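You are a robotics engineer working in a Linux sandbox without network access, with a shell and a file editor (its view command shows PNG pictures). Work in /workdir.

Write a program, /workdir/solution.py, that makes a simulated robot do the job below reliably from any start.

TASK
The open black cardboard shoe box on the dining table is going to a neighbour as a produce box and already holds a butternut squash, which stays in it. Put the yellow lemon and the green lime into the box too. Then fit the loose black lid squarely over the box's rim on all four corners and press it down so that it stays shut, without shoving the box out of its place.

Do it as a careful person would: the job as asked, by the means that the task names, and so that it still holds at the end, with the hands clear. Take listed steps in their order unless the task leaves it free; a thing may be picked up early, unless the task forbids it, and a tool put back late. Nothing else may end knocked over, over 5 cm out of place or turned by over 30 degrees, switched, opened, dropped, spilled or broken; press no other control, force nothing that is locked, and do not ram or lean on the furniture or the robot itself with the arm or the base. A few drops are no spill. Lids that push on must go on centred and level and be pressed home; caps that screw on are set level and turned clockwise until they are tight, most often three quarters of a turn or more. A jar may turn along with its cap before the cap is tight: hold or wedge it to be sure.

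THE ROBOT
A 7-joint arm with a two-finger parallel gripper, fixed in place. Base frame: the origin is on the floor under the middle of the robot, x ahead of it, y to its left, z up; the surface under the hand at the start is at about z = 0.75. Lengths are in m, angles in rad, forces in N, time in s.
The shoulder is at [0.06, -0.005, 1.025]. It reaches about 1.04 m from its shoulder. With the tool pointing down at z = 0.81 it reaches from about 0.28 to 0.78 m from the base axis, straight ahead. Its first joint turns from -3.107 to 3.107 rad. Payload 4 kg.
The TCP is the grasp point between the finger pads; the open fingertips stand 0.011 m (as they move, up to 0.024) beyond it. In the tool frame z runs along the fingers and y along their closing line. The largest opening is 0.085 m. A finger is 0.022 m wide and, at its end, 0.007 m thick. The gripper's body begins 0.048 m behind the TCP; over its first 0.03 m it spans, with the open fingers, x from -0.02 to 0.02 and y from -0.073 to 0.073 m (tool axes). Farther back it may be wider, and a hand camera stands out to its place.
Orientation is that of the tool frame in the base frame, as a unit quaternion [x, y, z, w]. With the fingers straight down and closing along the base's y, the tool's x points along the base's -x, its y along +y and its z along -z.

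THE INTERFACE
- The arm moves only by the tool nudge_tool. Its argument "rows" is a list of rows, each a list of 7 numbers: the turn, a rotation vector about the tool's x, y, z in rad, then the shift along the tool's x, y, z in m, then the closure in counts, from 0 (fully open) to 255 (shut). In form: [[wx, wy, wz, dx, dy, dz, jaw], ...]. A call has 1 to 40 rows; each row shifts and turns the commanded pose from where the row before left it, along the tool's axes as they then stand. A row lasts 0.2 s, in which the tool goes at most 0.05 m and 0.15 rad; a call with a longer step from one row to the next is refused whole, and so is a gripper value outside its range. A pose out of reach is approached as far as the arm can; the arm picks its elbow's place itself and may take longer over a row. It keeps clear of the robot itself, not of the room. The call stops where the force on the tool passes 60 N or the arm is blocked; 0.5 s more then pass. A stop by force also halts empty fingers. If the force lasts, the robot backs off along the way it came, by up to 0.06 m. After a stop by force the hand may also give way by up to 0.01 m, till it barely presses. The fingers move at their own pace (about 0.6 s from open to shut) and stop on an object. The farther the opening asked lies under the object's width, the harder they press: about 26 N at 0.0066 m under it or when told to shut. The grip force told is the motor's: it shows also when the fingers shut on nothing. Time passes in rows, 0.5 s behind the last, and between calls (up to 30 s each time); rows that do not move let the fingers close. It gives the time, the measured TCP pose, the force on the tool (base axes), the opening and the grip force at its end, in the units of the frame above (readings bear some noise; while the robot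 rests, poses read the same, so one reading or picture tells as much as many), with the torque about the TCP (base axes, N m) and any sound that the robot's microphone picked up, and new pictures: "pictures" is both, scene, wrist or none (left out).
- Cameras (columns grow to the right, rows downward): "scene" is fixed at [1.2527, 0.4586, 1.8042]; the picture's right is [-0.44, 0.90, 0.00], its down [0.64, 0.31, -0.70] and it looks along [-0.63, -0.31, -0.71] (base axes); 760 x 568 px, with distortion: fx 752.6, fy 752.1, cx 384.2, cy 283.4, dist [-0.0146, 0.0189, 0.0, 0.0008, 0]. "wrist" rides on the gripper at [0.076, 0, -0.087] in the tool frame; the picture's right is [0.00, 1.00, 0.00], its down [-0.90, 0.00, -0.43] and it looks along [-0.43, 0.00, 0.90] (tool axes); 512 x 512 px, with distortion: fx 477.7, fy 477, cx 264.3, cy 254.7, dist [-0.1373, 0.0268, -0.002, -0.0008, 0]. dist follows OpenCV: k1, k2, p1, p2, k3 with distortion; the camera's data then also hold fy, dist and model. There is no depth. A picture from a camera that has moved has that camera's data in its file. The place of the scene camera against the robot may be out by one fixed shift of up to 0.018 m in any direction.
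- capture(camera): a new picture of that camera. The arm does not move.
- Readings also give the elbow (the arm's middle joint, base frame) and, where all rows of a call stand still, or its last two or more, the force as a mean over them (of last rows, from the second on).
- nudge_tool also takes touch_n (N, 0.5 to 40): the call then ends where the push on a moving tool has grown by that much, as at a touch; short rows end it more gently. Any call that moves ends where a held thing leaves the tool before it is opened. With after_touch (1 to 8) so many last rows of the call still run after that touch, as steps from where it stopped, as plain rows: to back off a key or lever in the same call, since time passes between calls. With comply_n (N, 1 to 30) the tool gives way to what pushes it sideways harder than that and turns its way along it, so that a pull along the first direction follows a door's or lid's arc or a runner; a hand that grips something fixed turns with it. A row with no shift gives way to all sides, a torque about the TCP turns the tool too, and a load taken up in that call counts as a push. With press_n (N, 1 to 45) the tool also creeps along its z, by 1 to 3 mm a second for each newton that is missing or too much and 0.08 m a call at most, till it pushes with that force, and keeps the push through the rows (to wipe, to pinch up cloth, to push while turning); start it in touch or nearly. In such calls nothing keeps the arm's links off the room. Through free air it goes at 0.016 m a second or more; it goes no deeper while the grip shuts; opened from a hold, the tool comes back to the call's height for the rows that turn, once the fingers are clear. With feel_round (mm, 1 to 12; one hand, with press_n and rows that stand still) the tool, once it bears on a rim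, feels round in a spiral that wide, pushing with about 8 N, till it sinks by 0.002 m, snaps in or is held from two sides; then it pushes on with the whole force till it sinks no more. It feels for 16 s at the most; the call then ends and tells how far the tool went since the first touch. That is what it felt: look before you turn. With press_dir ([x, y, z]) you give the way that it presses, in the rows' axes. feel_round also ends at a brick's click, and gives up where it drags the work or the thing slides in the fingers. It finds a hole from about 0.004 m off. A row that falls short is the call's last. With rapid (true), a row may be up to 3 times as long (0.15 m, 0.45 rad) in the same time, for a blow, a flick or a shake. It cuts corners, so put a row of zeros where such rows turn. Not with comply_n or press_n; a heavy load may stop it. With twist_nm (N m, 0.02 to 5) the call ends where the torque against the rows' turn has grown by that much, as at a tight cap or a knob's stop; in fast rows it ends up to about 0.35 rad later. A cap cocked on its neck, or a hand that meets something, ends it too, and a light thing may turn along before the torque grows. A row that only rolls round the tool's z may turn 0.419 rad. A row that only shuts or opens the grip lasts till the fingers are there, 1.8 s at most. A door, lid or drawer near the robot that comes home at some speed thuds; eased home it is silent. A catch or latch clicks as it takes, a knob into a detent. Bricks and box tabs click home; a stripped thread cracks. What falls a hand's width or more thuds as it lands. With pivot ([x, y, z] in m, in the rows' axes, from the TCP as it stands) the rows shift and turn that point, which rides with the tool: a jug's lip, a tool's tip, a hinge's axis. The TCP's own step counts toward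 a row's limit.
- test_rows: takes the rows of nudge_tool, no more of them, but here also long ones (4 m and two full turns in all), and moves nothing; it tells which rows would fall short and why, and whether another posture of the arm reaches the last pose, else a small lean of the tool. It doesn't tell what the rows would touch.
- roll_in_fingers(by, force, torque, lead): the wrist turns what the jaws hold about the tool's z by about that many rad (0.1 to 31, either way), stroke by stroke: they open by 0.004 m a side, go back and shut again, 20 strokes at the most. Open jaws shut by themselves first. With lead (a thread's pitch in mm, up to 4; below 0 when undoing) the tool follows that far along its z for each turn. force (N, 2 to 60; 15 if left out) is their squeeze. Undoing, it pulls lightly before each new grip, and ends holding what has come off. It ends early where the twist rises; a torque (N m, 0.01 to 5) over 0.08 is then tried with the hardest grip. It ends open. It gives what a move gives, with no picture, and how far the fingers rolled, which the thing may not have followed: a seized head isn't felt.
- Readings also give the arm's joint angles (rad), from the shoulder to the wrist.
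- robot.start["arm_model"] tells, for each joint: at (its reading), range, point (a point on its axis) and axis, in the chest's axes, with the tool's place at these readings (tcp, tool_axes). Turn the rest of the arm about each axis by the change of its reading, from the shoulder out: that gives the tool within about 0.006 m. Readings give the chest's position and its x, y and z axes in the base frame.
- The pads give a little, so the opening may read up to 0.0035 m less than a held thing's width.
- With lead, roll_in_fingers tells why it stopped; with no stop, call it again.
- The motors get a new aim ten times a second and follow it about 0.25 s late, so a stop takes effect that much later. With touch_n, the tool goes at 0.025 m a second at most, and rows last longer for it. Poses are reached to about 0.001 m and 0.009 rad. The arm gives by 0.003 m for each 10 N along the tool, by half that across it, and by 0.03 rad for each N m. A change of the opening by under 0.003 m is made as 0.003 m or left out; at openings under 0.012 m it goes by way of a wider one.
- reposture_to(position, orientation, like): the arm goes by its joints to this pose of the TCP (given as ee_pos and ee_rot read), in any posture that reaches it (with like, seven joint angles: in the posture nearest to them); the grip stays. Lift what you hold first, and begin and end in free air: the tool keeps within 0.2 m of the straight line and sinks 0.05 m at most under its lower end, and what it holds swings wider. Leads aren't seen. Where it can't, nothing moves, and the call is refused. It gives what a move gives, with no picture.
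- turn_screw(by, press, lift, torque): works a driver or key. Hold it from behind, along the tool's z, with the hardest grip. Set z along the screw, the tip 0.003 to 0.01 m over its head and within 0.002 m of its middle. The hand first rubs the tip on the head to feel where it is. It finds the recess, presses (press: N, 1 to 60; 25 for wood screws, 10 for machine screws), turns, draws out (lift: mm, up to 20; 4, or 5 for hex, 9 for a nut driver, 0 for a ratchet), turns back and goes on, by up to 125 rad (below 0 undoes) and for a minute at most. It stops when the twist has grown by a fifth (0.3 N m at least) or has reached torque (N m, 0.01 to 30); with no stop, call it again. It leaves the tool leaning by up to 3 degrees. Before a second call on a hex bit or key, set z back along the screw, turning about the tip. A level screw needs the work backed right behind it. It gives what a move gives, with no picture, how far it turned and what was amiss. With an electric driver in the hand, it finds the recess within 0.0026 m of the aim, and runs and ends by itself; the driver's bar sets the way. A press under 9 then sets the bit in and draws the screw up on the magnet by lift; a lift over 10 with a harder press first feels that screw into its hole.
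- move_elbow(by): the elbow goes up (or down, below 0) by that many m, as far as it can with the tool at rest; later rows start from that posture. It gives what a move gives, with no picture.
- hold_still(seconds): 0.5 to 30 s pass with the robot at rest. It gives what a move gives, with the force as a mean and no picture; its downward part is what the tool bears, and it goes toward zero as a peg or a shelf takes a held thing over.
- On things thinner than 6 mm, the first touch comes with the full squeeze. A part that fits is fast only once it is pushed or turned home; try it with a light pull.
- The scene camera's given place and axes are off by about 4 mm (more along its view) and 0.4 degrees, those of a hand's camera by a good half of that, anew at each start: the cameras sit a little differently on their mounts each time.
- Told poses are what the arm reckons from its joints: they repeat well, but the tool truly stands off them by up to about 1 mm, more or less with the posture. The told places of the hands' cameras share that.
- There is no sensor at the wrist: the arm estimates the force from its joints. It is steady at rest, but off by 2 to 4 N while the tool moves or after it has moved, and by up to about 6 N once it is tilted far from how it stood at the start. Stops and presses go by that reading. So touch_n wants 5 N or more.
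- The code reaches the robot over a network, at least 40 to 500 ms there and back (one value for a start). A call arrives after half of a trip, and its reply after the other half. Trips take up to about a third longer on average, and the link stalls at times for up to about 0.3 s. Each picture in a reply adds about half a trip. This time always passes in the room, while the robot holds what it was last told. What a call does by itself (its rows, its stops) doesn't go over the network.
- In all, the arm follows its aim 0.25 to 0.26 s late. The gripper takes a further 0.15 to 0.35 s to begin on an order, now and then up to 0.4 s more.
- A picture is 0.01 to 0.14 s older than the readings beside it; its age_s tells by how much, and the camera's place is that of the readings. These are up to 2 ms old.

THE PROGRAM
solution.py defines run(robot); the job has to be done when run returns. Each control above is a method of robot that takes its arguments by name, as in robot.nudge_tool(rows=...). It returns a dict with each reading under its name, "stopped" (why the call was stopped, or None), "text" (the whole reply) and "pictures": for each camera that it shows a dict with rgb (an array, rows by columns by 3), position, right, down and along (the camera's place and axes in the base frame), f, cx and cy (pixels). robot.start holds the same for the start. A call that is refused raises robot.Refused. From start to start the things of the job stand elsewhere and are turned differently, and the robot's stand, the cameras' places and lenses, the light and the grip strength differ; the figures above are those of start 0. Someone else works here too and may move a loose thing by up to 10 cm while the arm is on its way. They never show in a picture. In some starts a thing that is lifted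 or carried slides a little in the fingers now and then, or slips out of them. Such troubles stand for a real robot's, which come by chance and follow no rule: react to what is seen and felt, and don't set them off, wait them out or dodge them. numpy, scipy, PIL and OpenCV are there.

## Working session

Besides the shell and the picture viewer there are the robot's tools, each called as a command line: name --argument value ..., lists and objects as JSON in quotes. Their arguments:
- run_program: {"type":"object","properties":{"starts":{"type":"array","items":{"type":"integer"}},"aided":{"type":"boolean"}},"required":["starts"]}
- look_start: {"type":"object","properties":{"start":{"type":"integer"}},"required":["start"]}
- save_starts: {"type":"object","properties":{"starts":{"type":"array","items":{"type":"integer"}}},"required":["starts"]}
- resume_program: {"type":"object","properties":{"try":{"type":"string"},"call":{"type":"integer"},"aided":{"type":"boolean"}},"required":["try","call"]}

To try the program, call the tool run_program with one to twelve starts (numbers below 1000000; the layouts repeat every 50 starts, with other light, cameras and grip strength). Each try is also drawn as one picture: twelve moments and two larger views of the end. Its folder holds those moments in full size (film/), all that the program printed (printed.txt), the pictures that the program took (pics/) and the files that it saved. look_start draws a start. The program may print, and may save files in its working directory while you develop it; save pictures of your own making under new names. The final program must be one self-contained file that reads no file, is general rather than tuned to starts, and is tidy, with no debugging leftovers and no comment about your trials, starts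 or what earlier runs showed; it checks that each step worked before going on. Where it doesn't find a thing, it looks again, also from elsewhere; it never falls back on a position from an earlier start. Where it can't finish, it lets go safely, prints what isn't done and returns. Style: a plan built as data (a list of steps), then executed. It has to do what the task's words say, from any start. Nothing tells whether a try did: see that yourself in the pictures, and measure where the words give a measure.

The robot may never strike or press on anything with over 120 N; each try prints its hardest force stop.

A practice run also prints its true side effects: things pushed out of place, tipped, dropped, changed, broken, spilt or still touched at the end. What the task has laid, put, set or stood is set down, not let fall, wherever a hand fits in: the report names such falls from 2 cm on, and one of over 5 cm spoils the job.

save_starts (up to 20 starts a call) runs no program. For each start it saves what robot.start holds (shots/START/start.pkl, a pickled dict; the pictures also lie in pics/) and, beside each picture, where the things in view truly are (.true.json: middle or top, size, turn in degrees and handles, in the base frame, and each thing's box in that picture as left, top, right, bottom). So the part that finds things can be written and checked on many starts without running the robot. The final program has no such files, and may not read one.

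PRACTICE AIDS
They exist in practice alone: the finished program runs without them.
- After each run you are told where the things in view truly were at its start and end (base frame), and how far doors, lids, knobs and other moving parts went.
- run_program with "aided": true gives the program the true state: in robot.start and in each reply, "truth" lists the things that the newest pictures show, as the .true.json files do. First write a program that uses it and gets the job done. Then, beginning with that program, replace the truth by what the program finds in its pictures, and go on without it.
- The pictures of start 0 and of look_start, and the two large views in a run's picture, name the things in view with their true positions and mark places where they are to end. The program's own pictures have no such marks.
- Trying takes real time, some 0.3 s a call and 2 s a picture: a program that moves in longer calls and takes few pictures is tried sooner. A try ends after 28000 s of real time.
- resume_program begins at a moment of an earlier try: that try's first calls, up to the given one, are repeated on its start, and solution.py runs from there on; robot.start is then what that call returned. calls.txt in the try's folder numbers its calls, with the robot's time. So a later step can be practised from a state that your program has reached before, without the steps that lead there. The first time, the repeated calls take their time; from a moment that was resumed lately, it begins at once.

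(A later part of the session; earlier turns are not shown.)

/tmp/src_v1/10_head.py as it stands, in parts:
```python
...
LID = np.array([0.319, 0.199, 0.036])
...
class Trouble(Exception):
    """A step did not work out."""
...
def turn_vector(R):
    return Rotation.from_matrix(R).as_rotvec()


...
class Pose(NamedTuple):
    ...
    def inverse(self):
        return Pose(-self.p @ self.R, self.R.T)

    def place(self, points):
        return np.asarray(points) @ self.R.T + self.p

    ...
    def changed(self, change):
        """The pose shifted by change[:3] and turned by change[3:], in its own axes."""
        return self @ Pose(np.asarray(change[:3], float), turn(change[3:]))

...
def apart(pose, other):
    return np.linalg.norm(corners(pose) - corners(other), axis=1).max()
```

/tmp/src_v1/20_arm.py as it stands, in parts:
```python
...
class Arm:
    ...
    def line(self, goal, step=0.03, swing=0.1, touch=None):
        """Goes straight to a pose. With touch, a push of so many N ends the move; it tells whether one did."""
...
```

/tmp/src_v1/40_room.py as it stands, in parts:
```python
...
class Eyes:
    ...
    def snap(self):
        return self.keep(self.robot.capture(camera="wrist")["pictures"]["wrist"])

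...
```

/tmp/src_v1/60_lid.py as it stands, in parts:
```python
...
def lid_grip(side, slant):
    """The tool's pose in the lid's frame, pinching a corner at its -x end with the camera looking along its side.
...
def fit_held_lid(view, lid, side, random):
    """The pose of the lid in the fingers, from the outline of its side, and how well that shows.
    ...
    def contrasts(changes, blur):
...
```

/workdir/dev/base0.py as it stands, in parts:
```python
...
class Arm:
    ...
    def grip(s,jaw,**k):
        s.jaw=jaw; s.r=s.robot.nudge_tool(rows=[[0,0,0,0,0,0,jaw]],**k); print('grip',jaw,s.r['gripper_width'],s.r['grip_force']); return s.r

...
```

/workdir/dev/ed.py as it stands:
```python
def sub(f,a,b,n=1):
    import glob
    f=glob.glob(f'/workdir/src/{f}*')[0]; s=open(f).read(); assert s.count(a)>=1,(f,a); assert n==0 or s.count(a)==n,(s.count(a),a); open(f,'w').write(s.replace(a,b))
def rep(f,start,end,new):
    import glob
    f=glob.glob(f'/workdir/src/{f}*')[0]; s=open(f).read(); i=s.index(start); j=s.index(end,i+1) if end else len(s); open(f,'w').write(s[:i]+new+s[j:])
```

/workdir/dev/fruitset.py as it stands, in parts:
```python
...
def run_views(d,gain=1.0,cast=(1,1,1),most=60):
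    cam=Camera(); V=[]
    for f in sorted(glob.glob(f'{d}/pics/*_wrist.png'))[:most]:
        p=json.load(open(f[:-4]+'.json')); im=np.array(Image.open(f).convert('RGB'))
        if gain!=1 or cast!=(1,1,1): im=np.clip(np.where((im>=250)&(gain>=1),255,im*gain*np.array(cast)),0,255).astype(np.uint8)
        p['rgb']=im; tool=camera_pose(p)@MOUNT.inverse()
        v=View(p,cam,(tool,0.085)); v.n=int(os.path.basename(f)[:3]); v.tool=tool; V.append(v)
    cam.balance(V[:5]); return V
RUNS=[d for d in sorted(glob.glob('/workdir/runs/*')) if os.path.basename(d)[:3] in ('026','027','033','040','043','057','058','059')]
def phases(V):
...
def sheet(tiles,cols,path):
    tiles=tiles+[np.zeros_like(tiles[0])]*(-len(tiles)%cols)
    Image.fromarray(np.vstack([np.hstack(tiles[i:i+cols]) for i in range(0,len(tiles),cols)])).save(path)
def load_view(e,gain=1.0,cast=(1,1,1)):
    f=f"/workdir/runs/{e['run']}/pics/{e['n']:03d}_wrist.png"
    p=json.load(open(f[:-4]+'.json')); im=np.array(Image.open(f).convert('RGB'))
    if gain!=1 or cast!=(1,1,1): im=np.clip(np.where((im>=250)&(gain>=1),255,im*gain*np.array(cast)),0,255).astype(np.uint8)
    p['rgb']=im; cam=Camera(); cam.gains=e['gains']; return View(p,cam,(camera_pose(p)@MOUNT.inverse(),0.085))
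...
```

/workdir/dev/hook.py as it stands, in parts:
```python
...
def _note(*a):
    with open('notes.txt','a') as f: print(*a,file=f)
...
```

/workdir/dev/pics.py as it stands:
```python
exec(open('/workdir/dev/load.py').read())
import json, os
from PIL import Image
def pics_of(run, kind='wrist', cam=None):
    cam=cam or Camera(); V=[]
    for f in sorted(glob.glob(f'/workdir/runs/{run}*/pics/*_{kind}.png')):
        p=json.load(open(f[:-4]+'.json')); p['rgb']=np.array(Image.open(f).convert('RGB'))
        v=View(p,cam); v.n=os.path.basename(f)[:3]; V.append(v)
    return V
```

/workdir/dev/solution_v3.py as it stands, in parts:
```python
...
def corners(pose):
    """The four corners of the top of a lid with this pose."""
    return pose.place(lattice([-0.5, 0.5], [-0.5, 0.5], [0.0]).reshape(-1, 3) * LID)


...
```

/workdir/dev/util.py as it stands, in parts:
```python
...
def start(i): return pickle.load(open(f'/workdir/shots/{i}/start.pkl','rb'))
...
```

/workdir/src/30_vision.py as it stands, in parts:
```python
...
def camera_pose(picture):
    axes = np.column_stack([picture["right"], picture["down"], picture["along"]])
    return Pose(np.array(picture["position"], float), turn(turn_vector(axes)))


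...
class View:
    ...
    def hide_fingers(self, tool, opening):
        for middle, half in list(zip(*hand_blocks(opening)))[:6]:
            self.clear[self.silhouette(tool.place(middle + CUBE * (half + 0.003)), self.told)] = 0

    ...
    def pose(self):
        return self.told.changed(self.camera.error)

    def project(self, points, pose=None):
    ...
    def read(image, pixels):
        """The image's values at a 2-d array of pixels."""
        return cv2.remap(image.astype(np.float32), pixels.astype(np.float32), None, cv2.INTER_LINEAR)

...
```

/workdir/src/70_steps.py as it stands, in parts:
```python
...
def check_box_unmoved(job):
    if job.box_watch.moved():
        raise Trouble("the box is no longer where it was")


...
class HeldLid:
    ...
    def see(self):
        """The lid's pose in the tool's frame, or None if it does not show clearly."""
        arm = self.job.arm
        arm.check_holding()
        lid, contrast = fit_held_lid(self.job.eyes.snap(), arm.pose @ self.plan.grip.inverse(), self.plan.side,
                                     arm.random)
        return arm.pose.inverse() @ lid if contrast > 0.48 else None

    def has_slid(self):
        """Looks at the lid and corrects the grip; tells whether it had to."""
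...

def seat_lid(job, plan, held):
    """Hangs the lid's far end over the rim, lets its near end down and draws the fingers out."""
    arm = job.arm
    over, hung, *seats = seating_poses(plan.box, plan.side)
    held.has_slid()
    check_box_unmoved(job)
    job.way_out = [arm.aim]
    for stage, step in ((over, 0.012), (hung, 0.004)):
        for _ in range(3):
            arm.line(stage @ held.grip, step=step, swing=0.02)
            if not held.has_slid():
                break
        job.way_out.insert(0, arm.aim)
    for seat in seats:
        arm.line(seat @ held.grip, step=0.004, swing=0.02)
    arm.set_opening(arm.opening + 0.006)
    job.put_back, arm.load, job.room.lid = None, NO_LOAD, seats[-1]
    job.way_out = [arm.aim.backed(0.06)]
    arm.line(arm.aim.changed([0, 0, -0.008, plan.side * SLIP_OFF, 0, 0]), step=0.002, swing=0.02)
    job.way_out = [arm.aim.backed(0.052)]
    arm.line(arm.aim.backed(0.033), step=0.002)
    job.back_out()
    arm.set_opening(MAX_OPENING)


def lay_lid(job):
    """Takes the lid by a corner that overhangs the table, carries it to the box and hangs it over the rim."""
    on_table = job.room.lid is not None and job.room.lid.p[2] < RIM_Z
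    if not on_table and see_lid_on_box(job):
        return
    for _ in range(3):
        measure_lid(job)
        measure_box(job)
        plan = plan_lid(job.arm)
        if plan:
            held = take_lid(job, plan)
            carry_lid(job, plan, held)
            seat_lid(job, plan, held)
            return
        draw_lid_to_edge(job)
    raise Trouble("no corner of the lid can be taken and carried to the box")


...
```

View /workdir/runs/065_start9362/film.png

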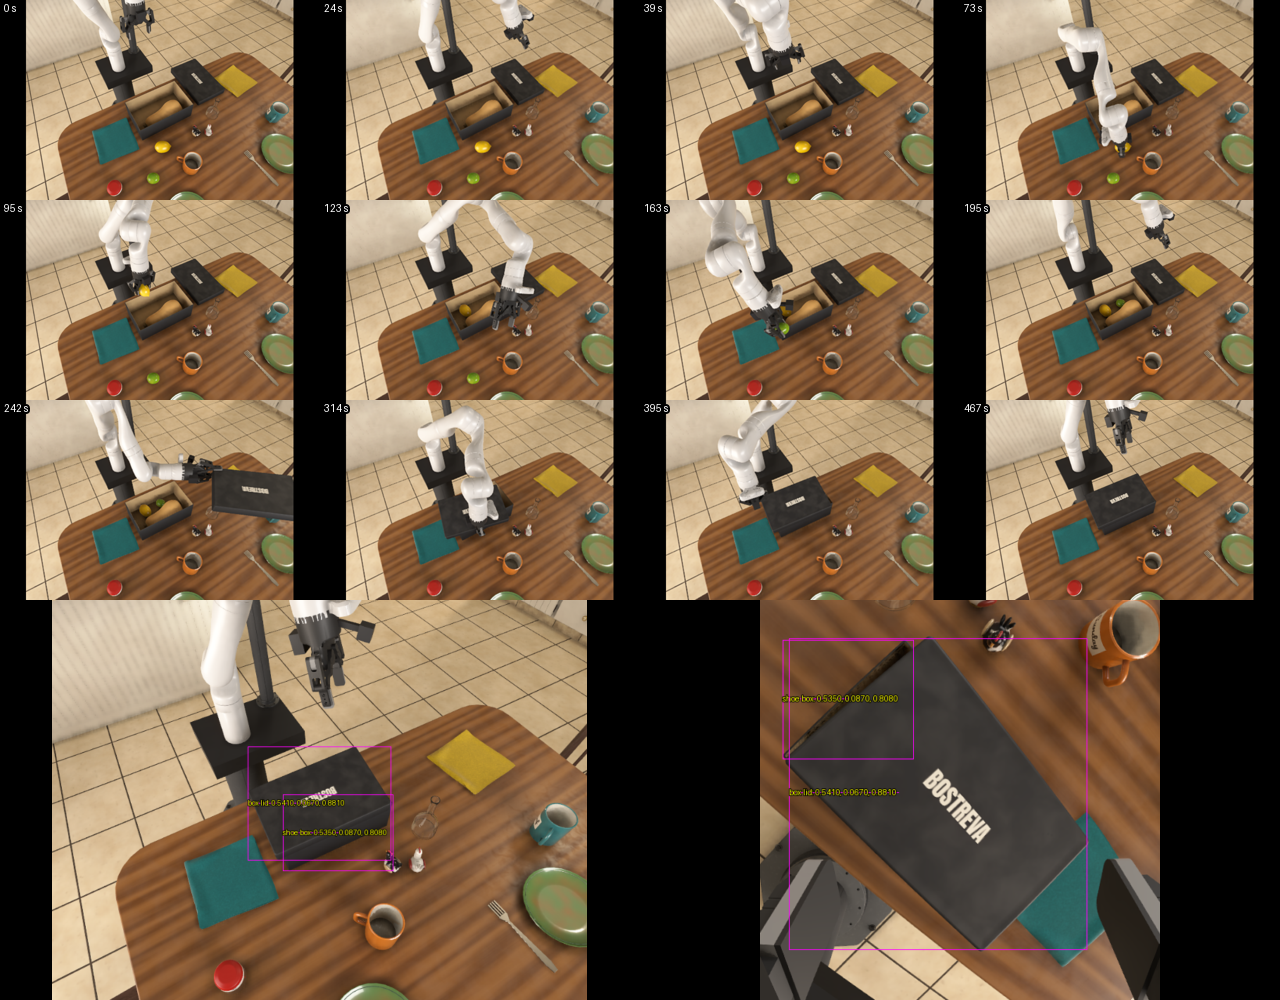

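```bash
cd /workdir && sed -n 140,215p runs/065_start9362/calls.txt | awk '{printf "%s:%s ", $1, substr($4,1,2)}'; echo; cat > /tmp/a.py <<'EOF'
exec(open('/workdir/dev/fruitset.py').read())
V=run_views(f'/workdir/runs/065_start9362',most=100)
i=[k for k,v in enumerate(V) if abs(v.tool.R[2,2])<0.4][0]
W=V[i:i+12]
print([(v.n,np.round(v.tool.p,3).tolist()) for v in W])
sheet([cv2.resize(v.raw,(320,320)) for v in W],4,'/tmp/a.png')
EOF
python /tmp/a.py
```

```text
140:re 141:re 142:re 143:re 144:re 145:re 146:re 147:re 148:ca 149:ca 150:te 151:nu 152:ca 153:te 154:nu 155:ca 156:te 157:nu 158:ca 159:te 160:nu 161:te 162:nu 163:te 164:nu 165:te 166:nu 167:nu 168:te 169:nu 170:te 171:nu 172:te 173:nu 174:te 175:nu 176:te 177:nu 178:nu 179:re 180:re 181:re 182:ca 183:re 184:re 185:ca 186:re 187:re 188:nu 189:te 190:nu 191:te 192:nu 193:te 194:nu 195:te 196:nu 197:te 198:nu 199:te 200:nu 201:nu 202:re 203:re 204:ca 205:re 206:re 207:ca 208:re 209:nu 210:te 211:nu 212:te 213:nu 214:te 215:nu 
[(154, [0.253, 0.481, 0.769]), (158, [0.304, 0.481, 0.769]), (174, [0.463, -0.09, 1.083]), (178, [0.449, -0.073, 0.968]), (181, [0.449, -0.072, 0.926]), (184, [0.449, -0.072, 0.925]), (210, [0.533, -0.038, 1.193]), (214, [0.532, 0.113, 1.203]), (234, [0.532, -0.037, 1.193]), (237, [0.532, 0.113, 1.203]), (256, [0.523, -0.017, 1.198]), (258, [0.532, 0.114, 1.202])]
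```

View /tmp/a.png

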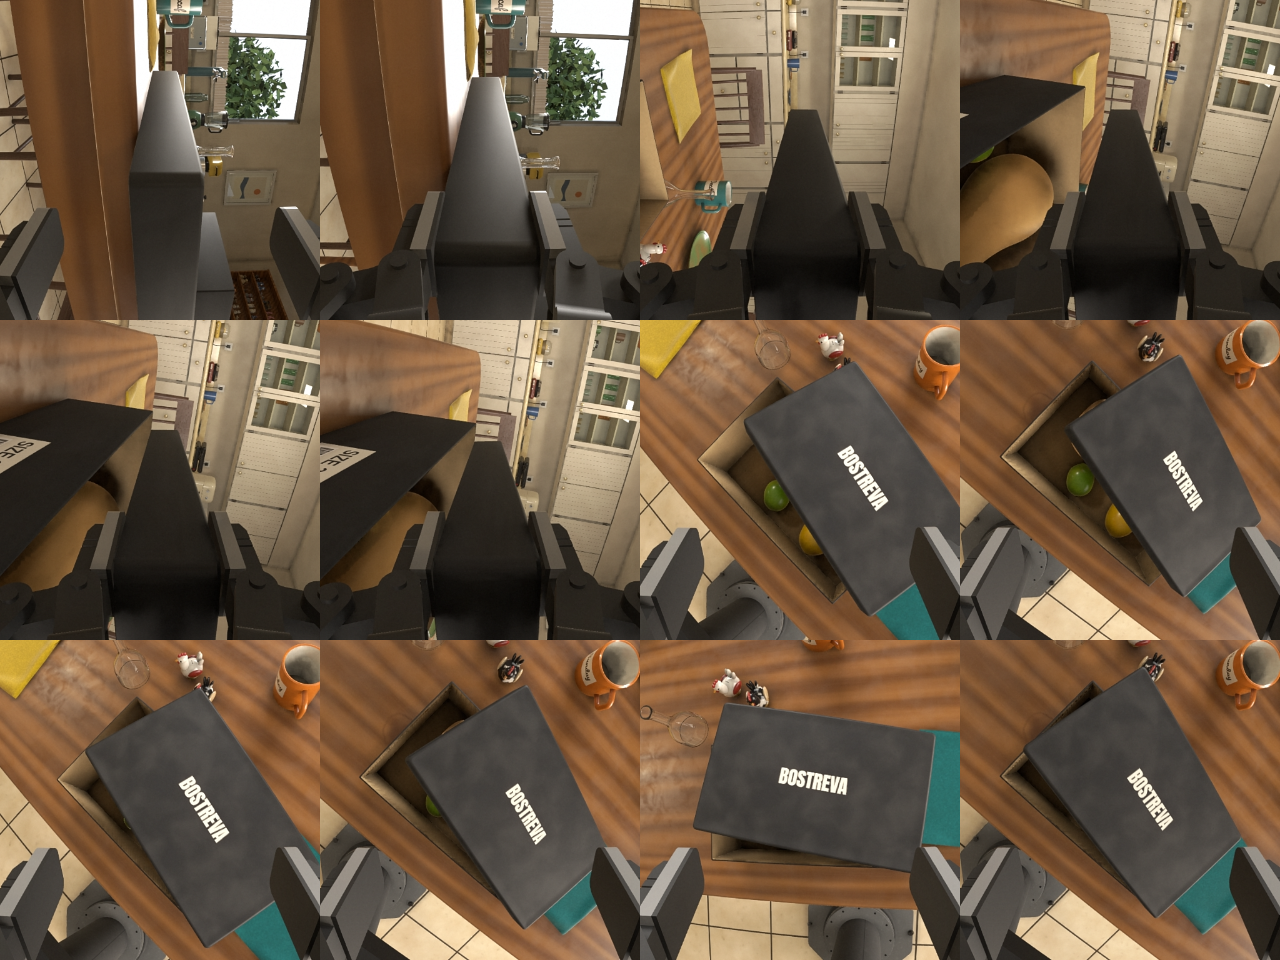

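```bash
cd /workdir && cat > solution.py <<'EOF'
def run(robot):
    r = robot.capture(camera="scene")
    t = r["truth"]; t = t["things"] if isinstance(t, dict) else t
    print([x for x in t if x["name"] == "box lid"], robot.start.get("ee_pos"), robot.start.get("ee_rot"), robot.start.get("gripper_width"), robot.start.get("grip_force"))
EOF
cat > /tmp/a.py <<'EOF'
exec(open('/workdir/dev/fruitset.py').read())
for name in ('065_start9362','064_start8257'):
    V=run_views(f'/workdir/runs/{name}',most=100); W=[v for v in V if abs(v.tool.R[2,2])<0.4]
    for v in W[1:7]:
        v.clear[:]=0; v.clear[2:-2,2:-2]=1; v.hide_fingers(v.tool,0.0356)
        side=1 if v.tool.R[2,1]>0 else -1
        lid0=v.tool@lid_grip(side,0.0).inverse()
        lid,c=fit_held_lid(v,lid0,side,np.random.default_rng(0)); d=lid0.inverse()@lid
        print(name,v.n,side,round(float(c),2),np.round(np.degrees(turn_vector(d.R)),1))
EOF
python /tmp/a.py
```

```text
065_start9362 158 1 0.64 [ 0.2  0.2 -0.1]
065_start9362 174 1 0.36 [-1.  -0.6 -3.3]
065_start9362 178 1 0.49 [-0.7 -0.9 -2.9]
065_start9362 181 1 0.49 [-0.4 -0.5 -3.2]
065_start9362 184 1 0.49 [-1.1 -1.1 -7. ]
064_start8257 171 1 0.6 [ 0.4  0.4 -0.3]
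064_start8257 187 1 0.71 [ 1.2  1.  -8.3]
064_start8257 191 1 0.72 [ 1.   0.9 -8.3]
064_start8257 194 1 0.69 [ 1.4  1.1 -8.3]
064_start8257 197 1 0.6 [-2.7 -1.5 -8.9]
064_start8257 215 1 0.47 [ 0.5  1.  -0.5]
```

resume_program --try "runs/065_start9362" --call 147 --aided true

```text
start 9362: the program ran to its end; ended at 248 s after 1 calls; force stops 0; side effects: shoe box/cap is still touched; picture: runs/067_start9362/film.png
truly, at the start (base frame, m): lemon middle [0.737, -0.021, 0.778], turned -110.0 degrees; shoe box middle [0.55, 0.06, 0.808], turned -90.0 degrees; lime middle [0.843, -0.134, 0.773], turned 61.0 degrees; butternut squash middle [0.585, 0.058, 0.804], turned -90.0 degrees
truly, at the end (base frame, m): lemon middle [0.506, -0.004, 0.782], turned -165.0 degrees; shoe box middle [0.55, 0.06, 0.808], turned -90.0 degrees; lime middle [0.5, 0.098, 0.777], turned -141.0 degrees; box lid middle [0.573, 0.042, 1.08], turned -98.0 degrees; butternut squash middle [0.585, 0.058, 0.804], turned -90.0 degrees; napkin middle [0.57, -0.221, 0.752], its own corners [[0.68, -0.129, 0.751], [0.673, -0.128, 0.752], [0.675, -0.136, 0.753], [0.677, -0.139, 0.754]], 26% lying open
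truly, parts that move: dial turns from 0 (shut) to 355 (open) degrees: 0 at the start, 0 to 0 on the way, 0 at the end
[{'name': 'box lid', 'centre': [0.573, 0.042, 1.08], 'size': [0.319, 0.199, 0.036], 'yaw': -98.0, 'tilt': 1, 'foot_top_z': [1.06, 1.1]}] [0.4608, -0.0889, 1.0825] [0.0, 0.708, 0.707, 0.002] 0.0357 23.5
```

```bash
cd /workdir && cp dev/solution_v3.py solution.py
```

```text
(no output)
```

```bash
cd /workdir && cat > dev/heldset.py <<'EOF'
exec(open('/workdir/dev/fruitset.py').read())
def make_held():
    out=[]
    for d in sorted(glob.glob('/workdir/runs/*')):
        name=os.path.basename(d)
        if name[:3]<'057' or name[:3] in ('061','063','067'): continue
        fs=sorted(glob.glob(d+'/pics/*_wrist.json')); P=[camera_pose(json.load(open(f)))@MOUNT.inverse() for f in fs]
        if len(fs)<10: continue
        gains=run_views(d,most=5)[0].camera.gains; k=0; slant=0
        for i,(f,t) in enumerate(zip(fs,P)):
            if abs(t.R[2,2])>0.45: k=0; continue
            k+=1; side=1 if t.R[2,1]>0 else -1
            if k==1: slant=np.radians(5)*round(side*np.degrees(np.arctan2(t.R[1,2],t.R[0,2]))/5); continue
            out.append(dict(run=name,n=int(os.path.basename(f)[:3]),k=k,side=side,slant=slant,z=t.p[2],gains=gains))
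    pickle.dump(out,open('/workdir/dev/held.pkl','wb')); return out
def held_view(e,gain=1.0):
    v=load_view(e,gain); v.tool=v.told@MOUNT.inverse(); v.clear[:]=0; v.clear[2:-2,2:-2]=1; v.hide_fingers(v.tool,0.0356)
    return v,v.tool@lid_grip(e['side'],e['slant']).inverse()
def draw(v,lid,side):
    im=v.raw.copy(); q=v.project(lid.place(np.array([[-.5,side/2,0],[.5,side/2,0],[.5,side/2,-1],[-.5,side/2,-1]])*LID))
    cv2.polylines(im,[np.round(q*16).astype(np.int32)],True,(0,255,0),1,cv2.LINE_AA,4); return im[60:460,156:376].copy()
def swivelled(lid,side,angle):
    pv=Pose(np.array([-1,side,-1])*LID/2+[0.014,-side*0.009,0],np.eye(3)); return (lid@pv).changed([0,0,0,0,0,angle])@pv.inverse()
EOF
cat > dev/heldeval.py <<'EOF'
exec(open('/workdir/dev/heldset.py').read())
H=pickle.load(open('/workdir/dev/held.pkl','rb')) if os.path.exists('/workdir/dev/held.pkl') else make_held()
def run_all(off=0.0,step=1,gain=1.0,seed=0):
    R=[]
    for e in H[::step]:
        v,lid0=held_view(e,gain); lid,c=fit_held_lid(v,swivelled(lid0,e['side'],np.radians(off)),e['side'],np.random.default_rng(seed))
        R.append((e,lid0.inverse()@lid,c))
    return R
def report(R,path=None,quiet=False):
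    A=np.array([[*np.degrees(turn_vector(d.R)),c] for e,d,c in R]); first={}
    for (e,d,c),a in zip(R,A):
        if e['k']==2: first[e['run']]=a
    D=np.array([a[:3]-first.get(e['run'],np.zeros(4))[:3] for (e,d,c),a in zip(R,A)])
    odd=[i for i in range(len(R)) if np.abs(A[i,:3]).max()>1.5 or A[i,3]<0.48]
    print(len(R),'odd',len(odd),'abs diff p50/95',np.round(np.percentile(np.abs(D),[50,95],axis=0),2).tolist(),'contrast',np.round(np.percentile(A[:,3],[1,5,50]),2))
    tiles=[]
    for i in odd[:28]:
        e,d,c=R[i]
        if not quiet: print('  ',e['run'][4:],e['n'],e['k'],round(e['z'],2),np.round(A[i],2))
        v,lid0=held_view(e); tiles.append(draw(v,lid0@d,e['side']))
    if path and tiles: sheet(tiles,7,path)
EOF
cat > /tmp/a.py <<'EOF'
exec(open('/workdir/dev/heldeval.py').read())
print(len(H),set((e['side'],round(np.degrees(e['slant']))) for e in H))
report(run_all(),'/tmp/a.png')
EOF
time python /tmp/a.py
```

```text
356 {(1, 0), (1, -5), (1, 5)}
356 odd 80 abs diff p50/95 [[0.22, 0.11, 0.1], [1.19, 0.51, 3.96]] contrast [0.39 0.53 0.65]
   start1101 175 3 1.08 [ 0.84  0.43 -2.19  0.76]
   start1101 179 4 0.97 [ 0.53  0.41 -2.13  0.73]
   start1101 182 5 0.92 [ 0.71  0.41 -2.11  0.68]
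   start1102 158 2 0.77 [ 1.85  1.28 -0.11  0.57]
   start1102 200 2 0.77 [ 1.6   1.16 -4.76  0.53]
   start1102 216 3 1.08 [ 1.16  0.98 -6.12  0.61]
   start1102 220 4 0.97 [ 1.36  1.01 -5.98  0.6 ]
   start1102 223 5 0.92 [ 1.92  1.03 -6.    0.55]
   start1109 175 5 0.92 [1.14 0.44 3.05 0.66]
   start1109 178 6 0.93 [0.87 0.56 3.06 0.62]
   start1110 179 3 1.08 [ 1.21  0.79 -3.28  0.74]
   start1110 183 4 0.97 [ 1.16  0.92 -3.2   0.68]
   start1110 186 5 0.92 [ 1.36  0.76 -3.25  0.61]
   start2119 181 3 1.08 [ 0.32  0.32 -2.43  0.78]
   start2119 185 4 0.97 [ 0.33  0.42 -2.26  0.74]
   start2119 188 5 0.92 [ 0.21  0.3  -2.4   0.68]
   start2122 178 3 1.08 [ 0.24 -0.03 -3.88  0.76]
   start2122 182 4 0.97 [-0.03  0.01 -3.9   0.75]
   start2122 185 5 0.93 [ 0.2  -0.01 -3.79  0.7 ]
   start3124 189 4 0.97 [0.75 0.45 1.74 0.72]
   start3124 192 5 0.97 [0.16 0.38 1.87 0.69]
   start3124 195 6 0.93 [0.01 0.46 1.84 0.63]
   start3125 172 3 1.08 [ 0.89  0.84 -1.75  0.7 ]
   start3125 176 4 0.97 [ 0.95  0.91 -1.59  0.64]
   start3125 179 5 0.92 [ 0.96  0.87 -1.62  0.57]
   start3126 175 3 1.08 [ 0.07  0.12 -3.33  0.76]
   start3133 175 3 1.08 [ 0.54  0.47 -3.67  0.7 ]
   start3133 179 4 0.97 [ 0.44  0.38 -3.7   0.65]
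real	4m12.596s
user	3m6.976s
sys	1m12.465s
```

```bash
cd /workdir && cat > /tmp/a.py <<'EOF'
exec(open('/workdir/dev/heldeval.py').read())
R=run_all(); pickle.dump([(e,tuple(d),c) for e,d,c in R],open('/tmp/R_old.pkl','wb'))
runs={}
for e,d,c in R: runs.setdefault(e['run'],[]).append((e['k'],np.degrees(turn_vector(d.R)),c))
for r,L in runs.items():
    if max(abs(x[1][2]) for x in L)>1.2 or min(x[2] for x in L)<0.5: print(r[4:],' '.join(f"{k}:{a[2]:.1f}({c:.2f})" for k,a,c in L))
print(len(runs))
EOF
time python /tmp/a.py; sed -n 136,149p runs/065_start9362/calls.txt
```

```text
start1101 2:0.4(0.62) 3:-2.2(0.76) 4:-2.1(0.73) 5:-2.1(0.68)
start1102 2:-0.1(0.57) 2:-4.8(0.53) 3:-6.1(0.61) 4:-6.0(0.60) 5:-6.0(0.55)
start1107 2:0.4(0.57) 3:-1.3(0.73) 4:-1.3(0.70) 5:-1.3(0.64)
start1109 2:0.1(0.62) 3:0.1(0.70) 4:0.1(0.65) 5:3.0(0.66) 6:3.1(0.62)
start1110 2:-0.3(0.57) 3:-3.3(0.74) 4:-3.2(0.68) 5:-3.3(0.61)
start2117 2:0.2(0.62) 3:-1.3(0.76) 4:-1.3(0.68) 5:-1.3(0.61)
start2119 2:-0.0(0.69) 3:-2.4(0.78) 4:-2.3(0.74) 5:-2.4(0.68)
start2122 2:-0.6(0.77) 3:-3.9(0.76) 4:-3.9(0.75) 5:-3.8(0.70)
start3124 2:0.1(0.63) 3:-0.4(0.75) 4:1.7(0.72) 5:1.9(0.69) 6:1.8(0.63)
start3125 2:-0.2(0.57) 3:-1.7(0.70) 4:-1.6(0.64) 5:-1.6(0.57)
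start3126 2:-0.3(0.61) 3:-3.3(0.76) 4:-1.4(0.74) 5:-1.3(0.75) 6:-1.3(0.69)
start3133 2:0.3(0.59) 3:-3.7(0.70) 4:-3.7(0.65) 5:-3.8(0.59)
start4136 2:0.0(0.61) 3:-2.5(0.70) 4:1.1(0.66) 5:1.0(0.65) 6:1.1(0.59)
start4139 2:0.1(0.57) 3:-5.7(0.77) 4:-5.7(0.75) 5:-5.7(0.63)
start4141 2:-0.3(0.61) 2:-0.5(0.62) 2:0.0(0.62) 3:-1.3(0.75) 4:-1.3(0.69) 5:-1.3(0.63)
start4144 2:-0.3(0.60) 3:-3.5(0.79) 4:-3.5(0.76) 5:-3.5(0.68)
start4145 2:0.4(0.53) 2:-4.2(0.53) 2:-4.3(0.51) 3:-3.1(0.69) 4:-2.3(0.65) 5:-3.1(0.52)
start4146 2:-0.7(0.67) 3:-5.6(0.79) 4:-5.6(0.77) 5:-5.6(0.70)
start8248 2:0.4(0.62) 3:-4.0(0.73) 4:-4.0(0.70) 5:-4.0(0.65)
start8250 2:0.4(0.59) 3:-2.4(0.73) 4:-2.3(0.67) 5:-2.4(0.59)
start8253 2:0.1(0.62) 3:-1.0(0.78) 4:1.2(0.75) 5:1.3(0.71) 6:1.3(0.63)
start8257 2:-0.3(0.60) 3:-8.3(0.71) 4:-8.3(0.72) 5:-8.3(0.69) 6:-8.9(0.60) 7:-0.5(0.47) 2:-5.2(0.57) 3:1.2(0.41) 2:-4.9(0.46) 3:-0.1(0.36) 4:-3.9(0.33) 5:-3.9(0.33)
start8259 2:-0.2(0.62) 3:-2.7(0.81) 4:-2.7(0.76) 5:-2.7(0.64)
start9360 2:0.4(0.61) 3:-3.0(0.69) 4:-3.1(0.66) 5:-3.0(0.61)
start9362 2:-0.1(0.64) 3:-3.3(0.36) 4:-2.9(0.49) 5:-3.2(0.49) 6:-7.0(0.49)
start9364 2:-0.1(0.63) 3:-2.2(0.77) 4:-2.2(0.70) 5:-2.3(0.63)
start9365 2:0.4(0.50) 3:0.4(0.77) 4:0.6(0.69) 5:0.4(0.61)
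start9368 2:0.4(0.61) 3:-2.3(0.79) 4:-2.4(0.73) 5:-2.3(0.66)
start9371 2:0.7(0.62) 3:-1.3(0.70) 4:-1.3(0.66) 5:-1.3(0.62)
start15474 2:-0.1(0.55) 2:0.1(0.54) 3:-1.8(0.71) 4:-1.8(0.65) 5:-1.8(0.57)
83
136 225.2 s nudge_tool
137 225.3 s test_rows
138 229.0 s nudge_tool
139 231.0 s reposture_to
140 233.0 s reposture_to
141 235.1 s reposture_to
142 237.4 s reposture_to
143 239.6 s reposture_to
144 241.8 s reposture_to
145 243.9 s reposture_to
146 245.9 s reposture_to
147 247.8 s reposture_to
148 247.8 s capture
149 248.4 s capture
real	4m18.339s
user	3m12.058s
sys	1m15.934s
```

```bash
cd /workdir && python - <<'EOF'
import sys; sys.path.insert(0,'/workdir/dev')
from ed import sub
sub('60','''    changes = random.normal(size=(3000, 6)) * spread + [0, 0, 0, 0, 0.04, 0]
''','''    changes = random.normal(size=(8000, 6)) * spread * [1, 1, 1, 1, 1, 3.5] + [0, 0, 0, 0, 0.04, 0]
''')
sub('60','''        scores = np.concatenate([contrasts(part, blur) @ weights for part in np.array_split(changes, 4)])
        best = changes[np.argsort(0.5 * ((changes / spread) ** 2).sum(1) - scores)[:40]]
''','''        scores = np.concatenate([contrasts(part, blur) @ weights for part in np.array_split(changes, 8)])
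        unlikely = 0.5 * ((changes / spread)[:, :5] ** 2).sum(1) + 0.5 * np.log1p((changes[:, 5] / spread[5]) ** 2)
        best = changes[np.argsort(unlikely - scores)[:40]]
''')
EOF
cat >> dev/heldeval.py <<'EOF'
OLD={(e['run'],e['n']):(Pose(*d),c) for e,d,c in pickle.load(open('/tmp/R_old.pkl','rb'))}
def compare(R,path=None,most=14):
    bad=[]
    for e,d,c in R:
        o,co=OLD[e['run'],e['n']]
        if apart(o,d)>0.005: bad.append((e,d,c,o,co))
    print(len(R),'differ',len(bad))
    for e,d,c,o,co in bad[:most]: print('  ',e['run'][9:],e['n'],e['k'],'new',np.round(np.degrees(turn_vector(d.R)),1),round(float(c),2),'old',np.round(np.degrees(turn_vector(o.R)),1),round(float(co),2))
    if path and bad: sheet([draw(*(lambda v,l:(v,l@d))(*held_view(e)),e['side']) for e,d,*_ in bad[:most]],7,path)
EOF
cat > /tmp/a.py <<'EOF'
exec(open('/workdir/dev/heldeval.py').read())
compare(run_all(),'/tmp/a.png',21)
EOF
time python /tmp/a.py
```

```text
356 differ 9
   8257 215 7 new [ 0.2  0.2 -8.1] 0.51 old [ 0.5  1.  -0.5] 0.47
   8257 305 2 new [  0.3   0.6 -10.7] 0.57 old [-2.  -1.2 -4.9] 0.46
   8257 320 3 new [  0.5   0.6 -14.1] 0.76 old [-3.6 -2.5 -0.1] 0.36
   8257 324 4 new [  1.    0.5 -14.2] 0.73 old [-1.6 -1.4 -3.9] 0.33
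   8257 327 5 new [  0.7   0.5 -14.2] 0.61 old [-4.9 -3.2 -3.9] 0.33
   9362 174 3 new [ 0.9  0.4 -8.2] 0.72 old [-1.  -0.6 -3.3] 0.36
   9362 178 4 new [ 0.3  0.4 -8.4] 0.7 old [-0.7 -0.9 -2.9] 0.49
   9362 181 5 new [-0.2  0.3 -8.4] 0.67 old [-0.4 -0.5 -3.2] 0.49
   9362 184 6 new [ -0.8  -0.5 -11.4] 0.65 old [-1.1 -1.1 -7. ] 0.49
real	6m0.099s
user	4m50.884s
sys	1m23.359s
```

View /tmp/a.png

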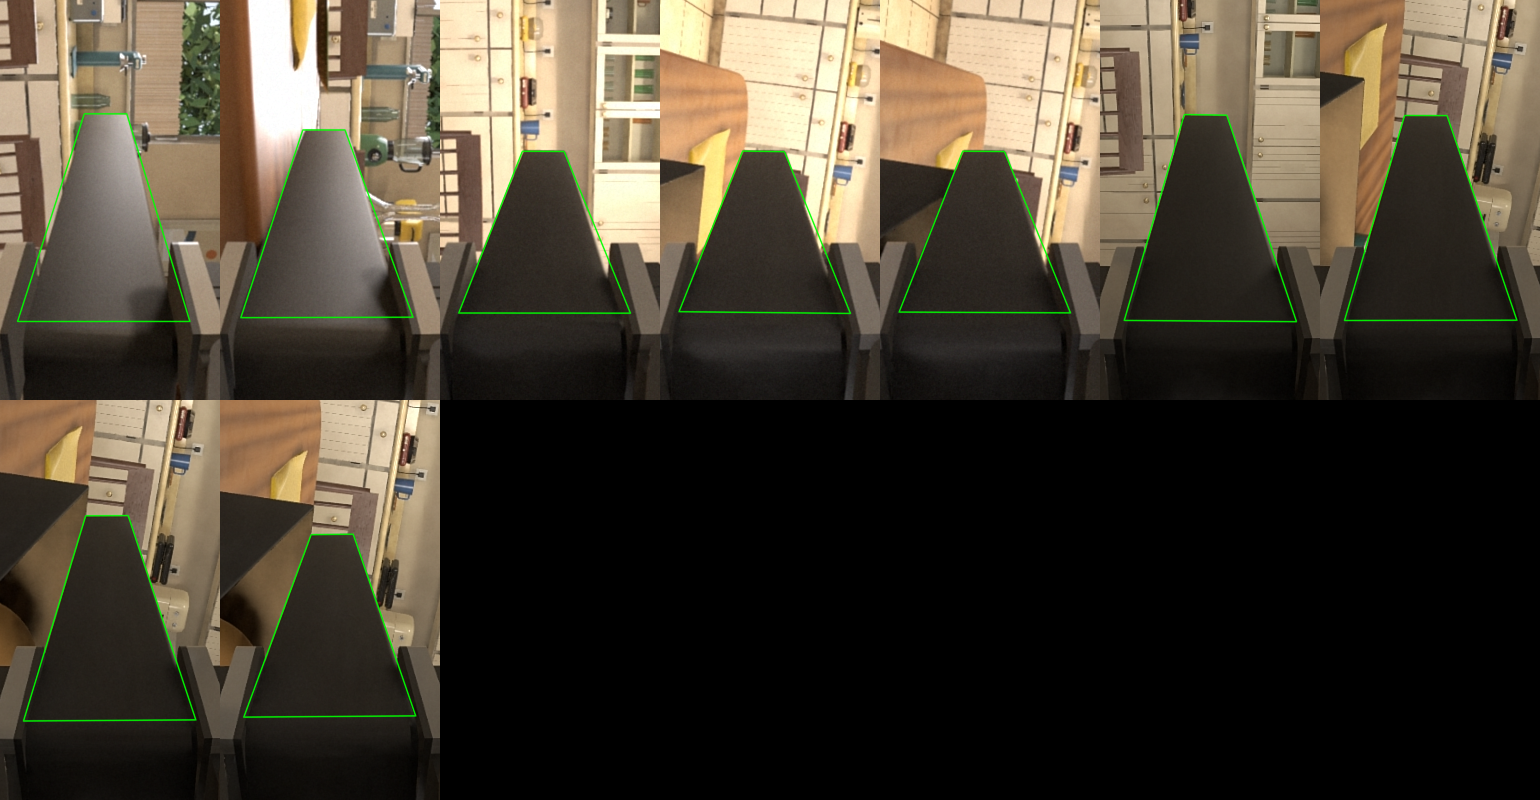

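```bash
cd /workdir && cat > /tmp/a.py <<'EOF'
exec(open('/workdir/dev/heldeval.py').read())
H=[e for e in H if not any(s in e['run'] for s in ('8257','9362','1102','4145'))]
for off in (12,-10):
    H=H[1:]; compare(run_all(off,step=4),None,8)
# pictures before the grasp
bad=0; C=[]; A=[]
for e in [e for e in H if e['k']==2]:
    fs=sorted(glob.glob(f"/workdir/runs/{e['run']}/pics/*_wrist.json")); ns=[int(os.path.basename(f)[:3]) for f in fs]
    e1=dict(e,n=ns[ns.index(e['n'])-1]); v=load_view(e1); _,lid0=held_view(e)
    lid,c=fit_held_lid(v,lid0,e['side'],np.random.default_rng(1)); C.append(c); A.append(apart(lid,lid0))
print('before grasp',len(C),np.round(np.percentile(C,[0,5,50]),2),np.round(1000*np.percentile(A,[50,95,100]),1))
EOF
time python /tmp/a.py
```

```text
82 differ 1
   4141 235 2 new [ 0.4  0.7 -0.3] 0.62 old [-0.5  0.1  0. ] 0.62
82 differ 0
before grasp 81 [0.55 0.57 0.62] [ 5.4 12.1 14.7]
real	3m44.455s
user	3m2.753s
sys	0m50.750s
```

```bash
cd /workdir && cat > /tmp/a.py <<'EOF'
exec(open('/workdir/dev/heldeval.py').read())
import importlib.util
sp=importlib.util.spec_from_file_location('old','/workdir/dev/solution_v3.py'); old=importlib.util.module_from_spec(sp); sp.loader.exec_module(old)
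H=[e for e in H if not any(s in e['run'] for s in ('8257','9362','1102','4145'))]
A=[]
for e in [e for e in H if e['k']==2]:
    fs=sorted(glob.glob(f"/workdir/runs/{e['run']}/pics/*_wrist.json")); ns=[int(os.path.basename(f)[:3]) for f in fs]
    e1=dict(e,n=ns[ns.index(e['n'])-1]); v=load_view(e1); _,lid0=held_view(e)
    lid,c=fit_held_lid(v,lid0,e['side'],np.random.default_rng(1)); lo,co=old.fit_held_lid(v,old.Pose(*lid0),e['side'],np.random.default_rng(1)); lo=Pose(*lo)
    A.append((apart(lid,lid0),apart(lo,lid0),apart(lid,lo),*np.abs(corners(lid)-corners(lid0)).max(0)))
print(np.round(1000*np.percentile(A,[50,90,100],axis=0),1))
EOF
time python /tmp/a.py; grep -h -m1 fit_held_lid runs/05[78]*/notes.txt runs/061*/notes.txt | sed 's/.*array(\[//; s/\]))//' | tr -d ' ' | tr '\n' ' '
```

```text
[[ 5.4  5.1  0.9  1.   1.6  4.7]
 [10.8 10.2  2.2  2.2  3.5 10.6]
 [14.7 15.9  6.9  3.6  6.1 14.6]]
-1.,-0.9 -0.5,0.2 -1.4,1.4 -2.5,-0.7 -1.5,-4.2 -2.2,-2.9 -4.1,-3.6 -1.4,0.4 -1.7,-1.9 0.6,-1. -1.5,-1.4 -1.3,-0.9 -2.2,-0.7 -1.1,-4. -1.5,-1.9 -3.4,-3. -0.5,-0.4 -0.7,-1.9 -2.9,-2.6 0.1,0.5 -1.3,-2. -0.5,-2.3 -1.1,1.2 -1.,1.7 -1.5,-2.2 -3.3,1.1 -1.6,-1.7 -0.9,0.4 -0.9,0.2 -4.3,-0.3 -2.5,-1. -1.2,0.8 -1.8,-2.1 -2.7,-2.3 0.2,-1.7 -1.7,0.3 
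real	2m10.641s
user	1m46.090s
sys	0m29.557s
```

```bash
cd /workdir && python - <<'EOF'
import sys; sys.path.insert(0,'/workdir/dev')
from ed import sub
sub('70','''        lid, contrast = fit_held_lid(self.job.eyes.snap(), arm.pose @ self.plan.grip.inverse(), self.plan.side,
                                     arm.random)
''','''        lid, contrast = fit_held_lid(self.job.eyes.snap(), arm.pose @ self.grip.inverse(), self.plan.side, arm.random)
''')
sub('70','''    def has_slid(self):
        """Looks at the lid and corrects the grip; tells whether it had to."""
''','''    def has_slid(self, must_show=False):
        """Looks at the lid and corrects the grip; tells whether it had to."""
''')
sub('70','''            raise Trouble("the lid has tipped in the fingers")
        slid = ''','''            raise Trouble("the lid has tipped in the fingers")
        if must_show and not seen:
            raise Trouble("the lid does not show clearly in the fingers")
        slid = ''')
sub('70','''    held.has_slid()
    check_box_unmoved(job)
''','''    held.has_slid(must_show=True)
    check_box_unmoved(job)
''')
sub('70','''            if not held.has_slid():
''','''            if not held.has_slid(must_show=stage is over):
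''')
EOF
cat > dev/finalpic.py <<'EOF'

# ---- dev: look at the lid in each seat
import inspect
def _final(job,plan,held,seat):
    arm=job.arm; lid,c=_fit0(job.eyes.snap(),arm.pose@held.grip.inverse(),plan.side,arm.random)
    lid=lid@held.at_first.inverse()@plan.grip.inverse()
    _note(_SPY.n,'SEAT',round(float(c),2),'far corners off',np.round(1000*((corners(lid)-corners(seat))@plan.box.R)[2:]).tolist(),'w',arm.opening)
_fit0=fit_held_lid
_src=open(__file__).read(); _src=_src[_src.index('def seat_lid'):_src.index('def lay_lid')]
exec(_src.replace("        arm.line(seat @ held.grip, step=0.004, swing=0.02)\n","        arm.line(seat @ held.grip, step=0.004, swing=0.02); _final(job,plan,held,seat)\n"))
EOF
python - <<'EOF'
s=open('/workdir/dev/finalpic.py').read()
import glob
src=open('/workdir/src/70_steps.py').read(); src=src[src.index('def seat_lid'):src.index('def lay_lid')]
src=src.replace("        arm.line(seat @ held.grip, step=0.004, swing=0.02)\n","        arm.line(seat @ held.grip, step=0.004, swing=0.02); _final(job,plan,held,seat)\n")
s=s[:s.index('_src=open')]+src
open('/workdir/dev/finalpic.py','w').write(s)
EOF
cat src/*.py dev/hook.py dev/finalpic.py > solution.py && python -c "import solution"
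```

```text
(no output)
```

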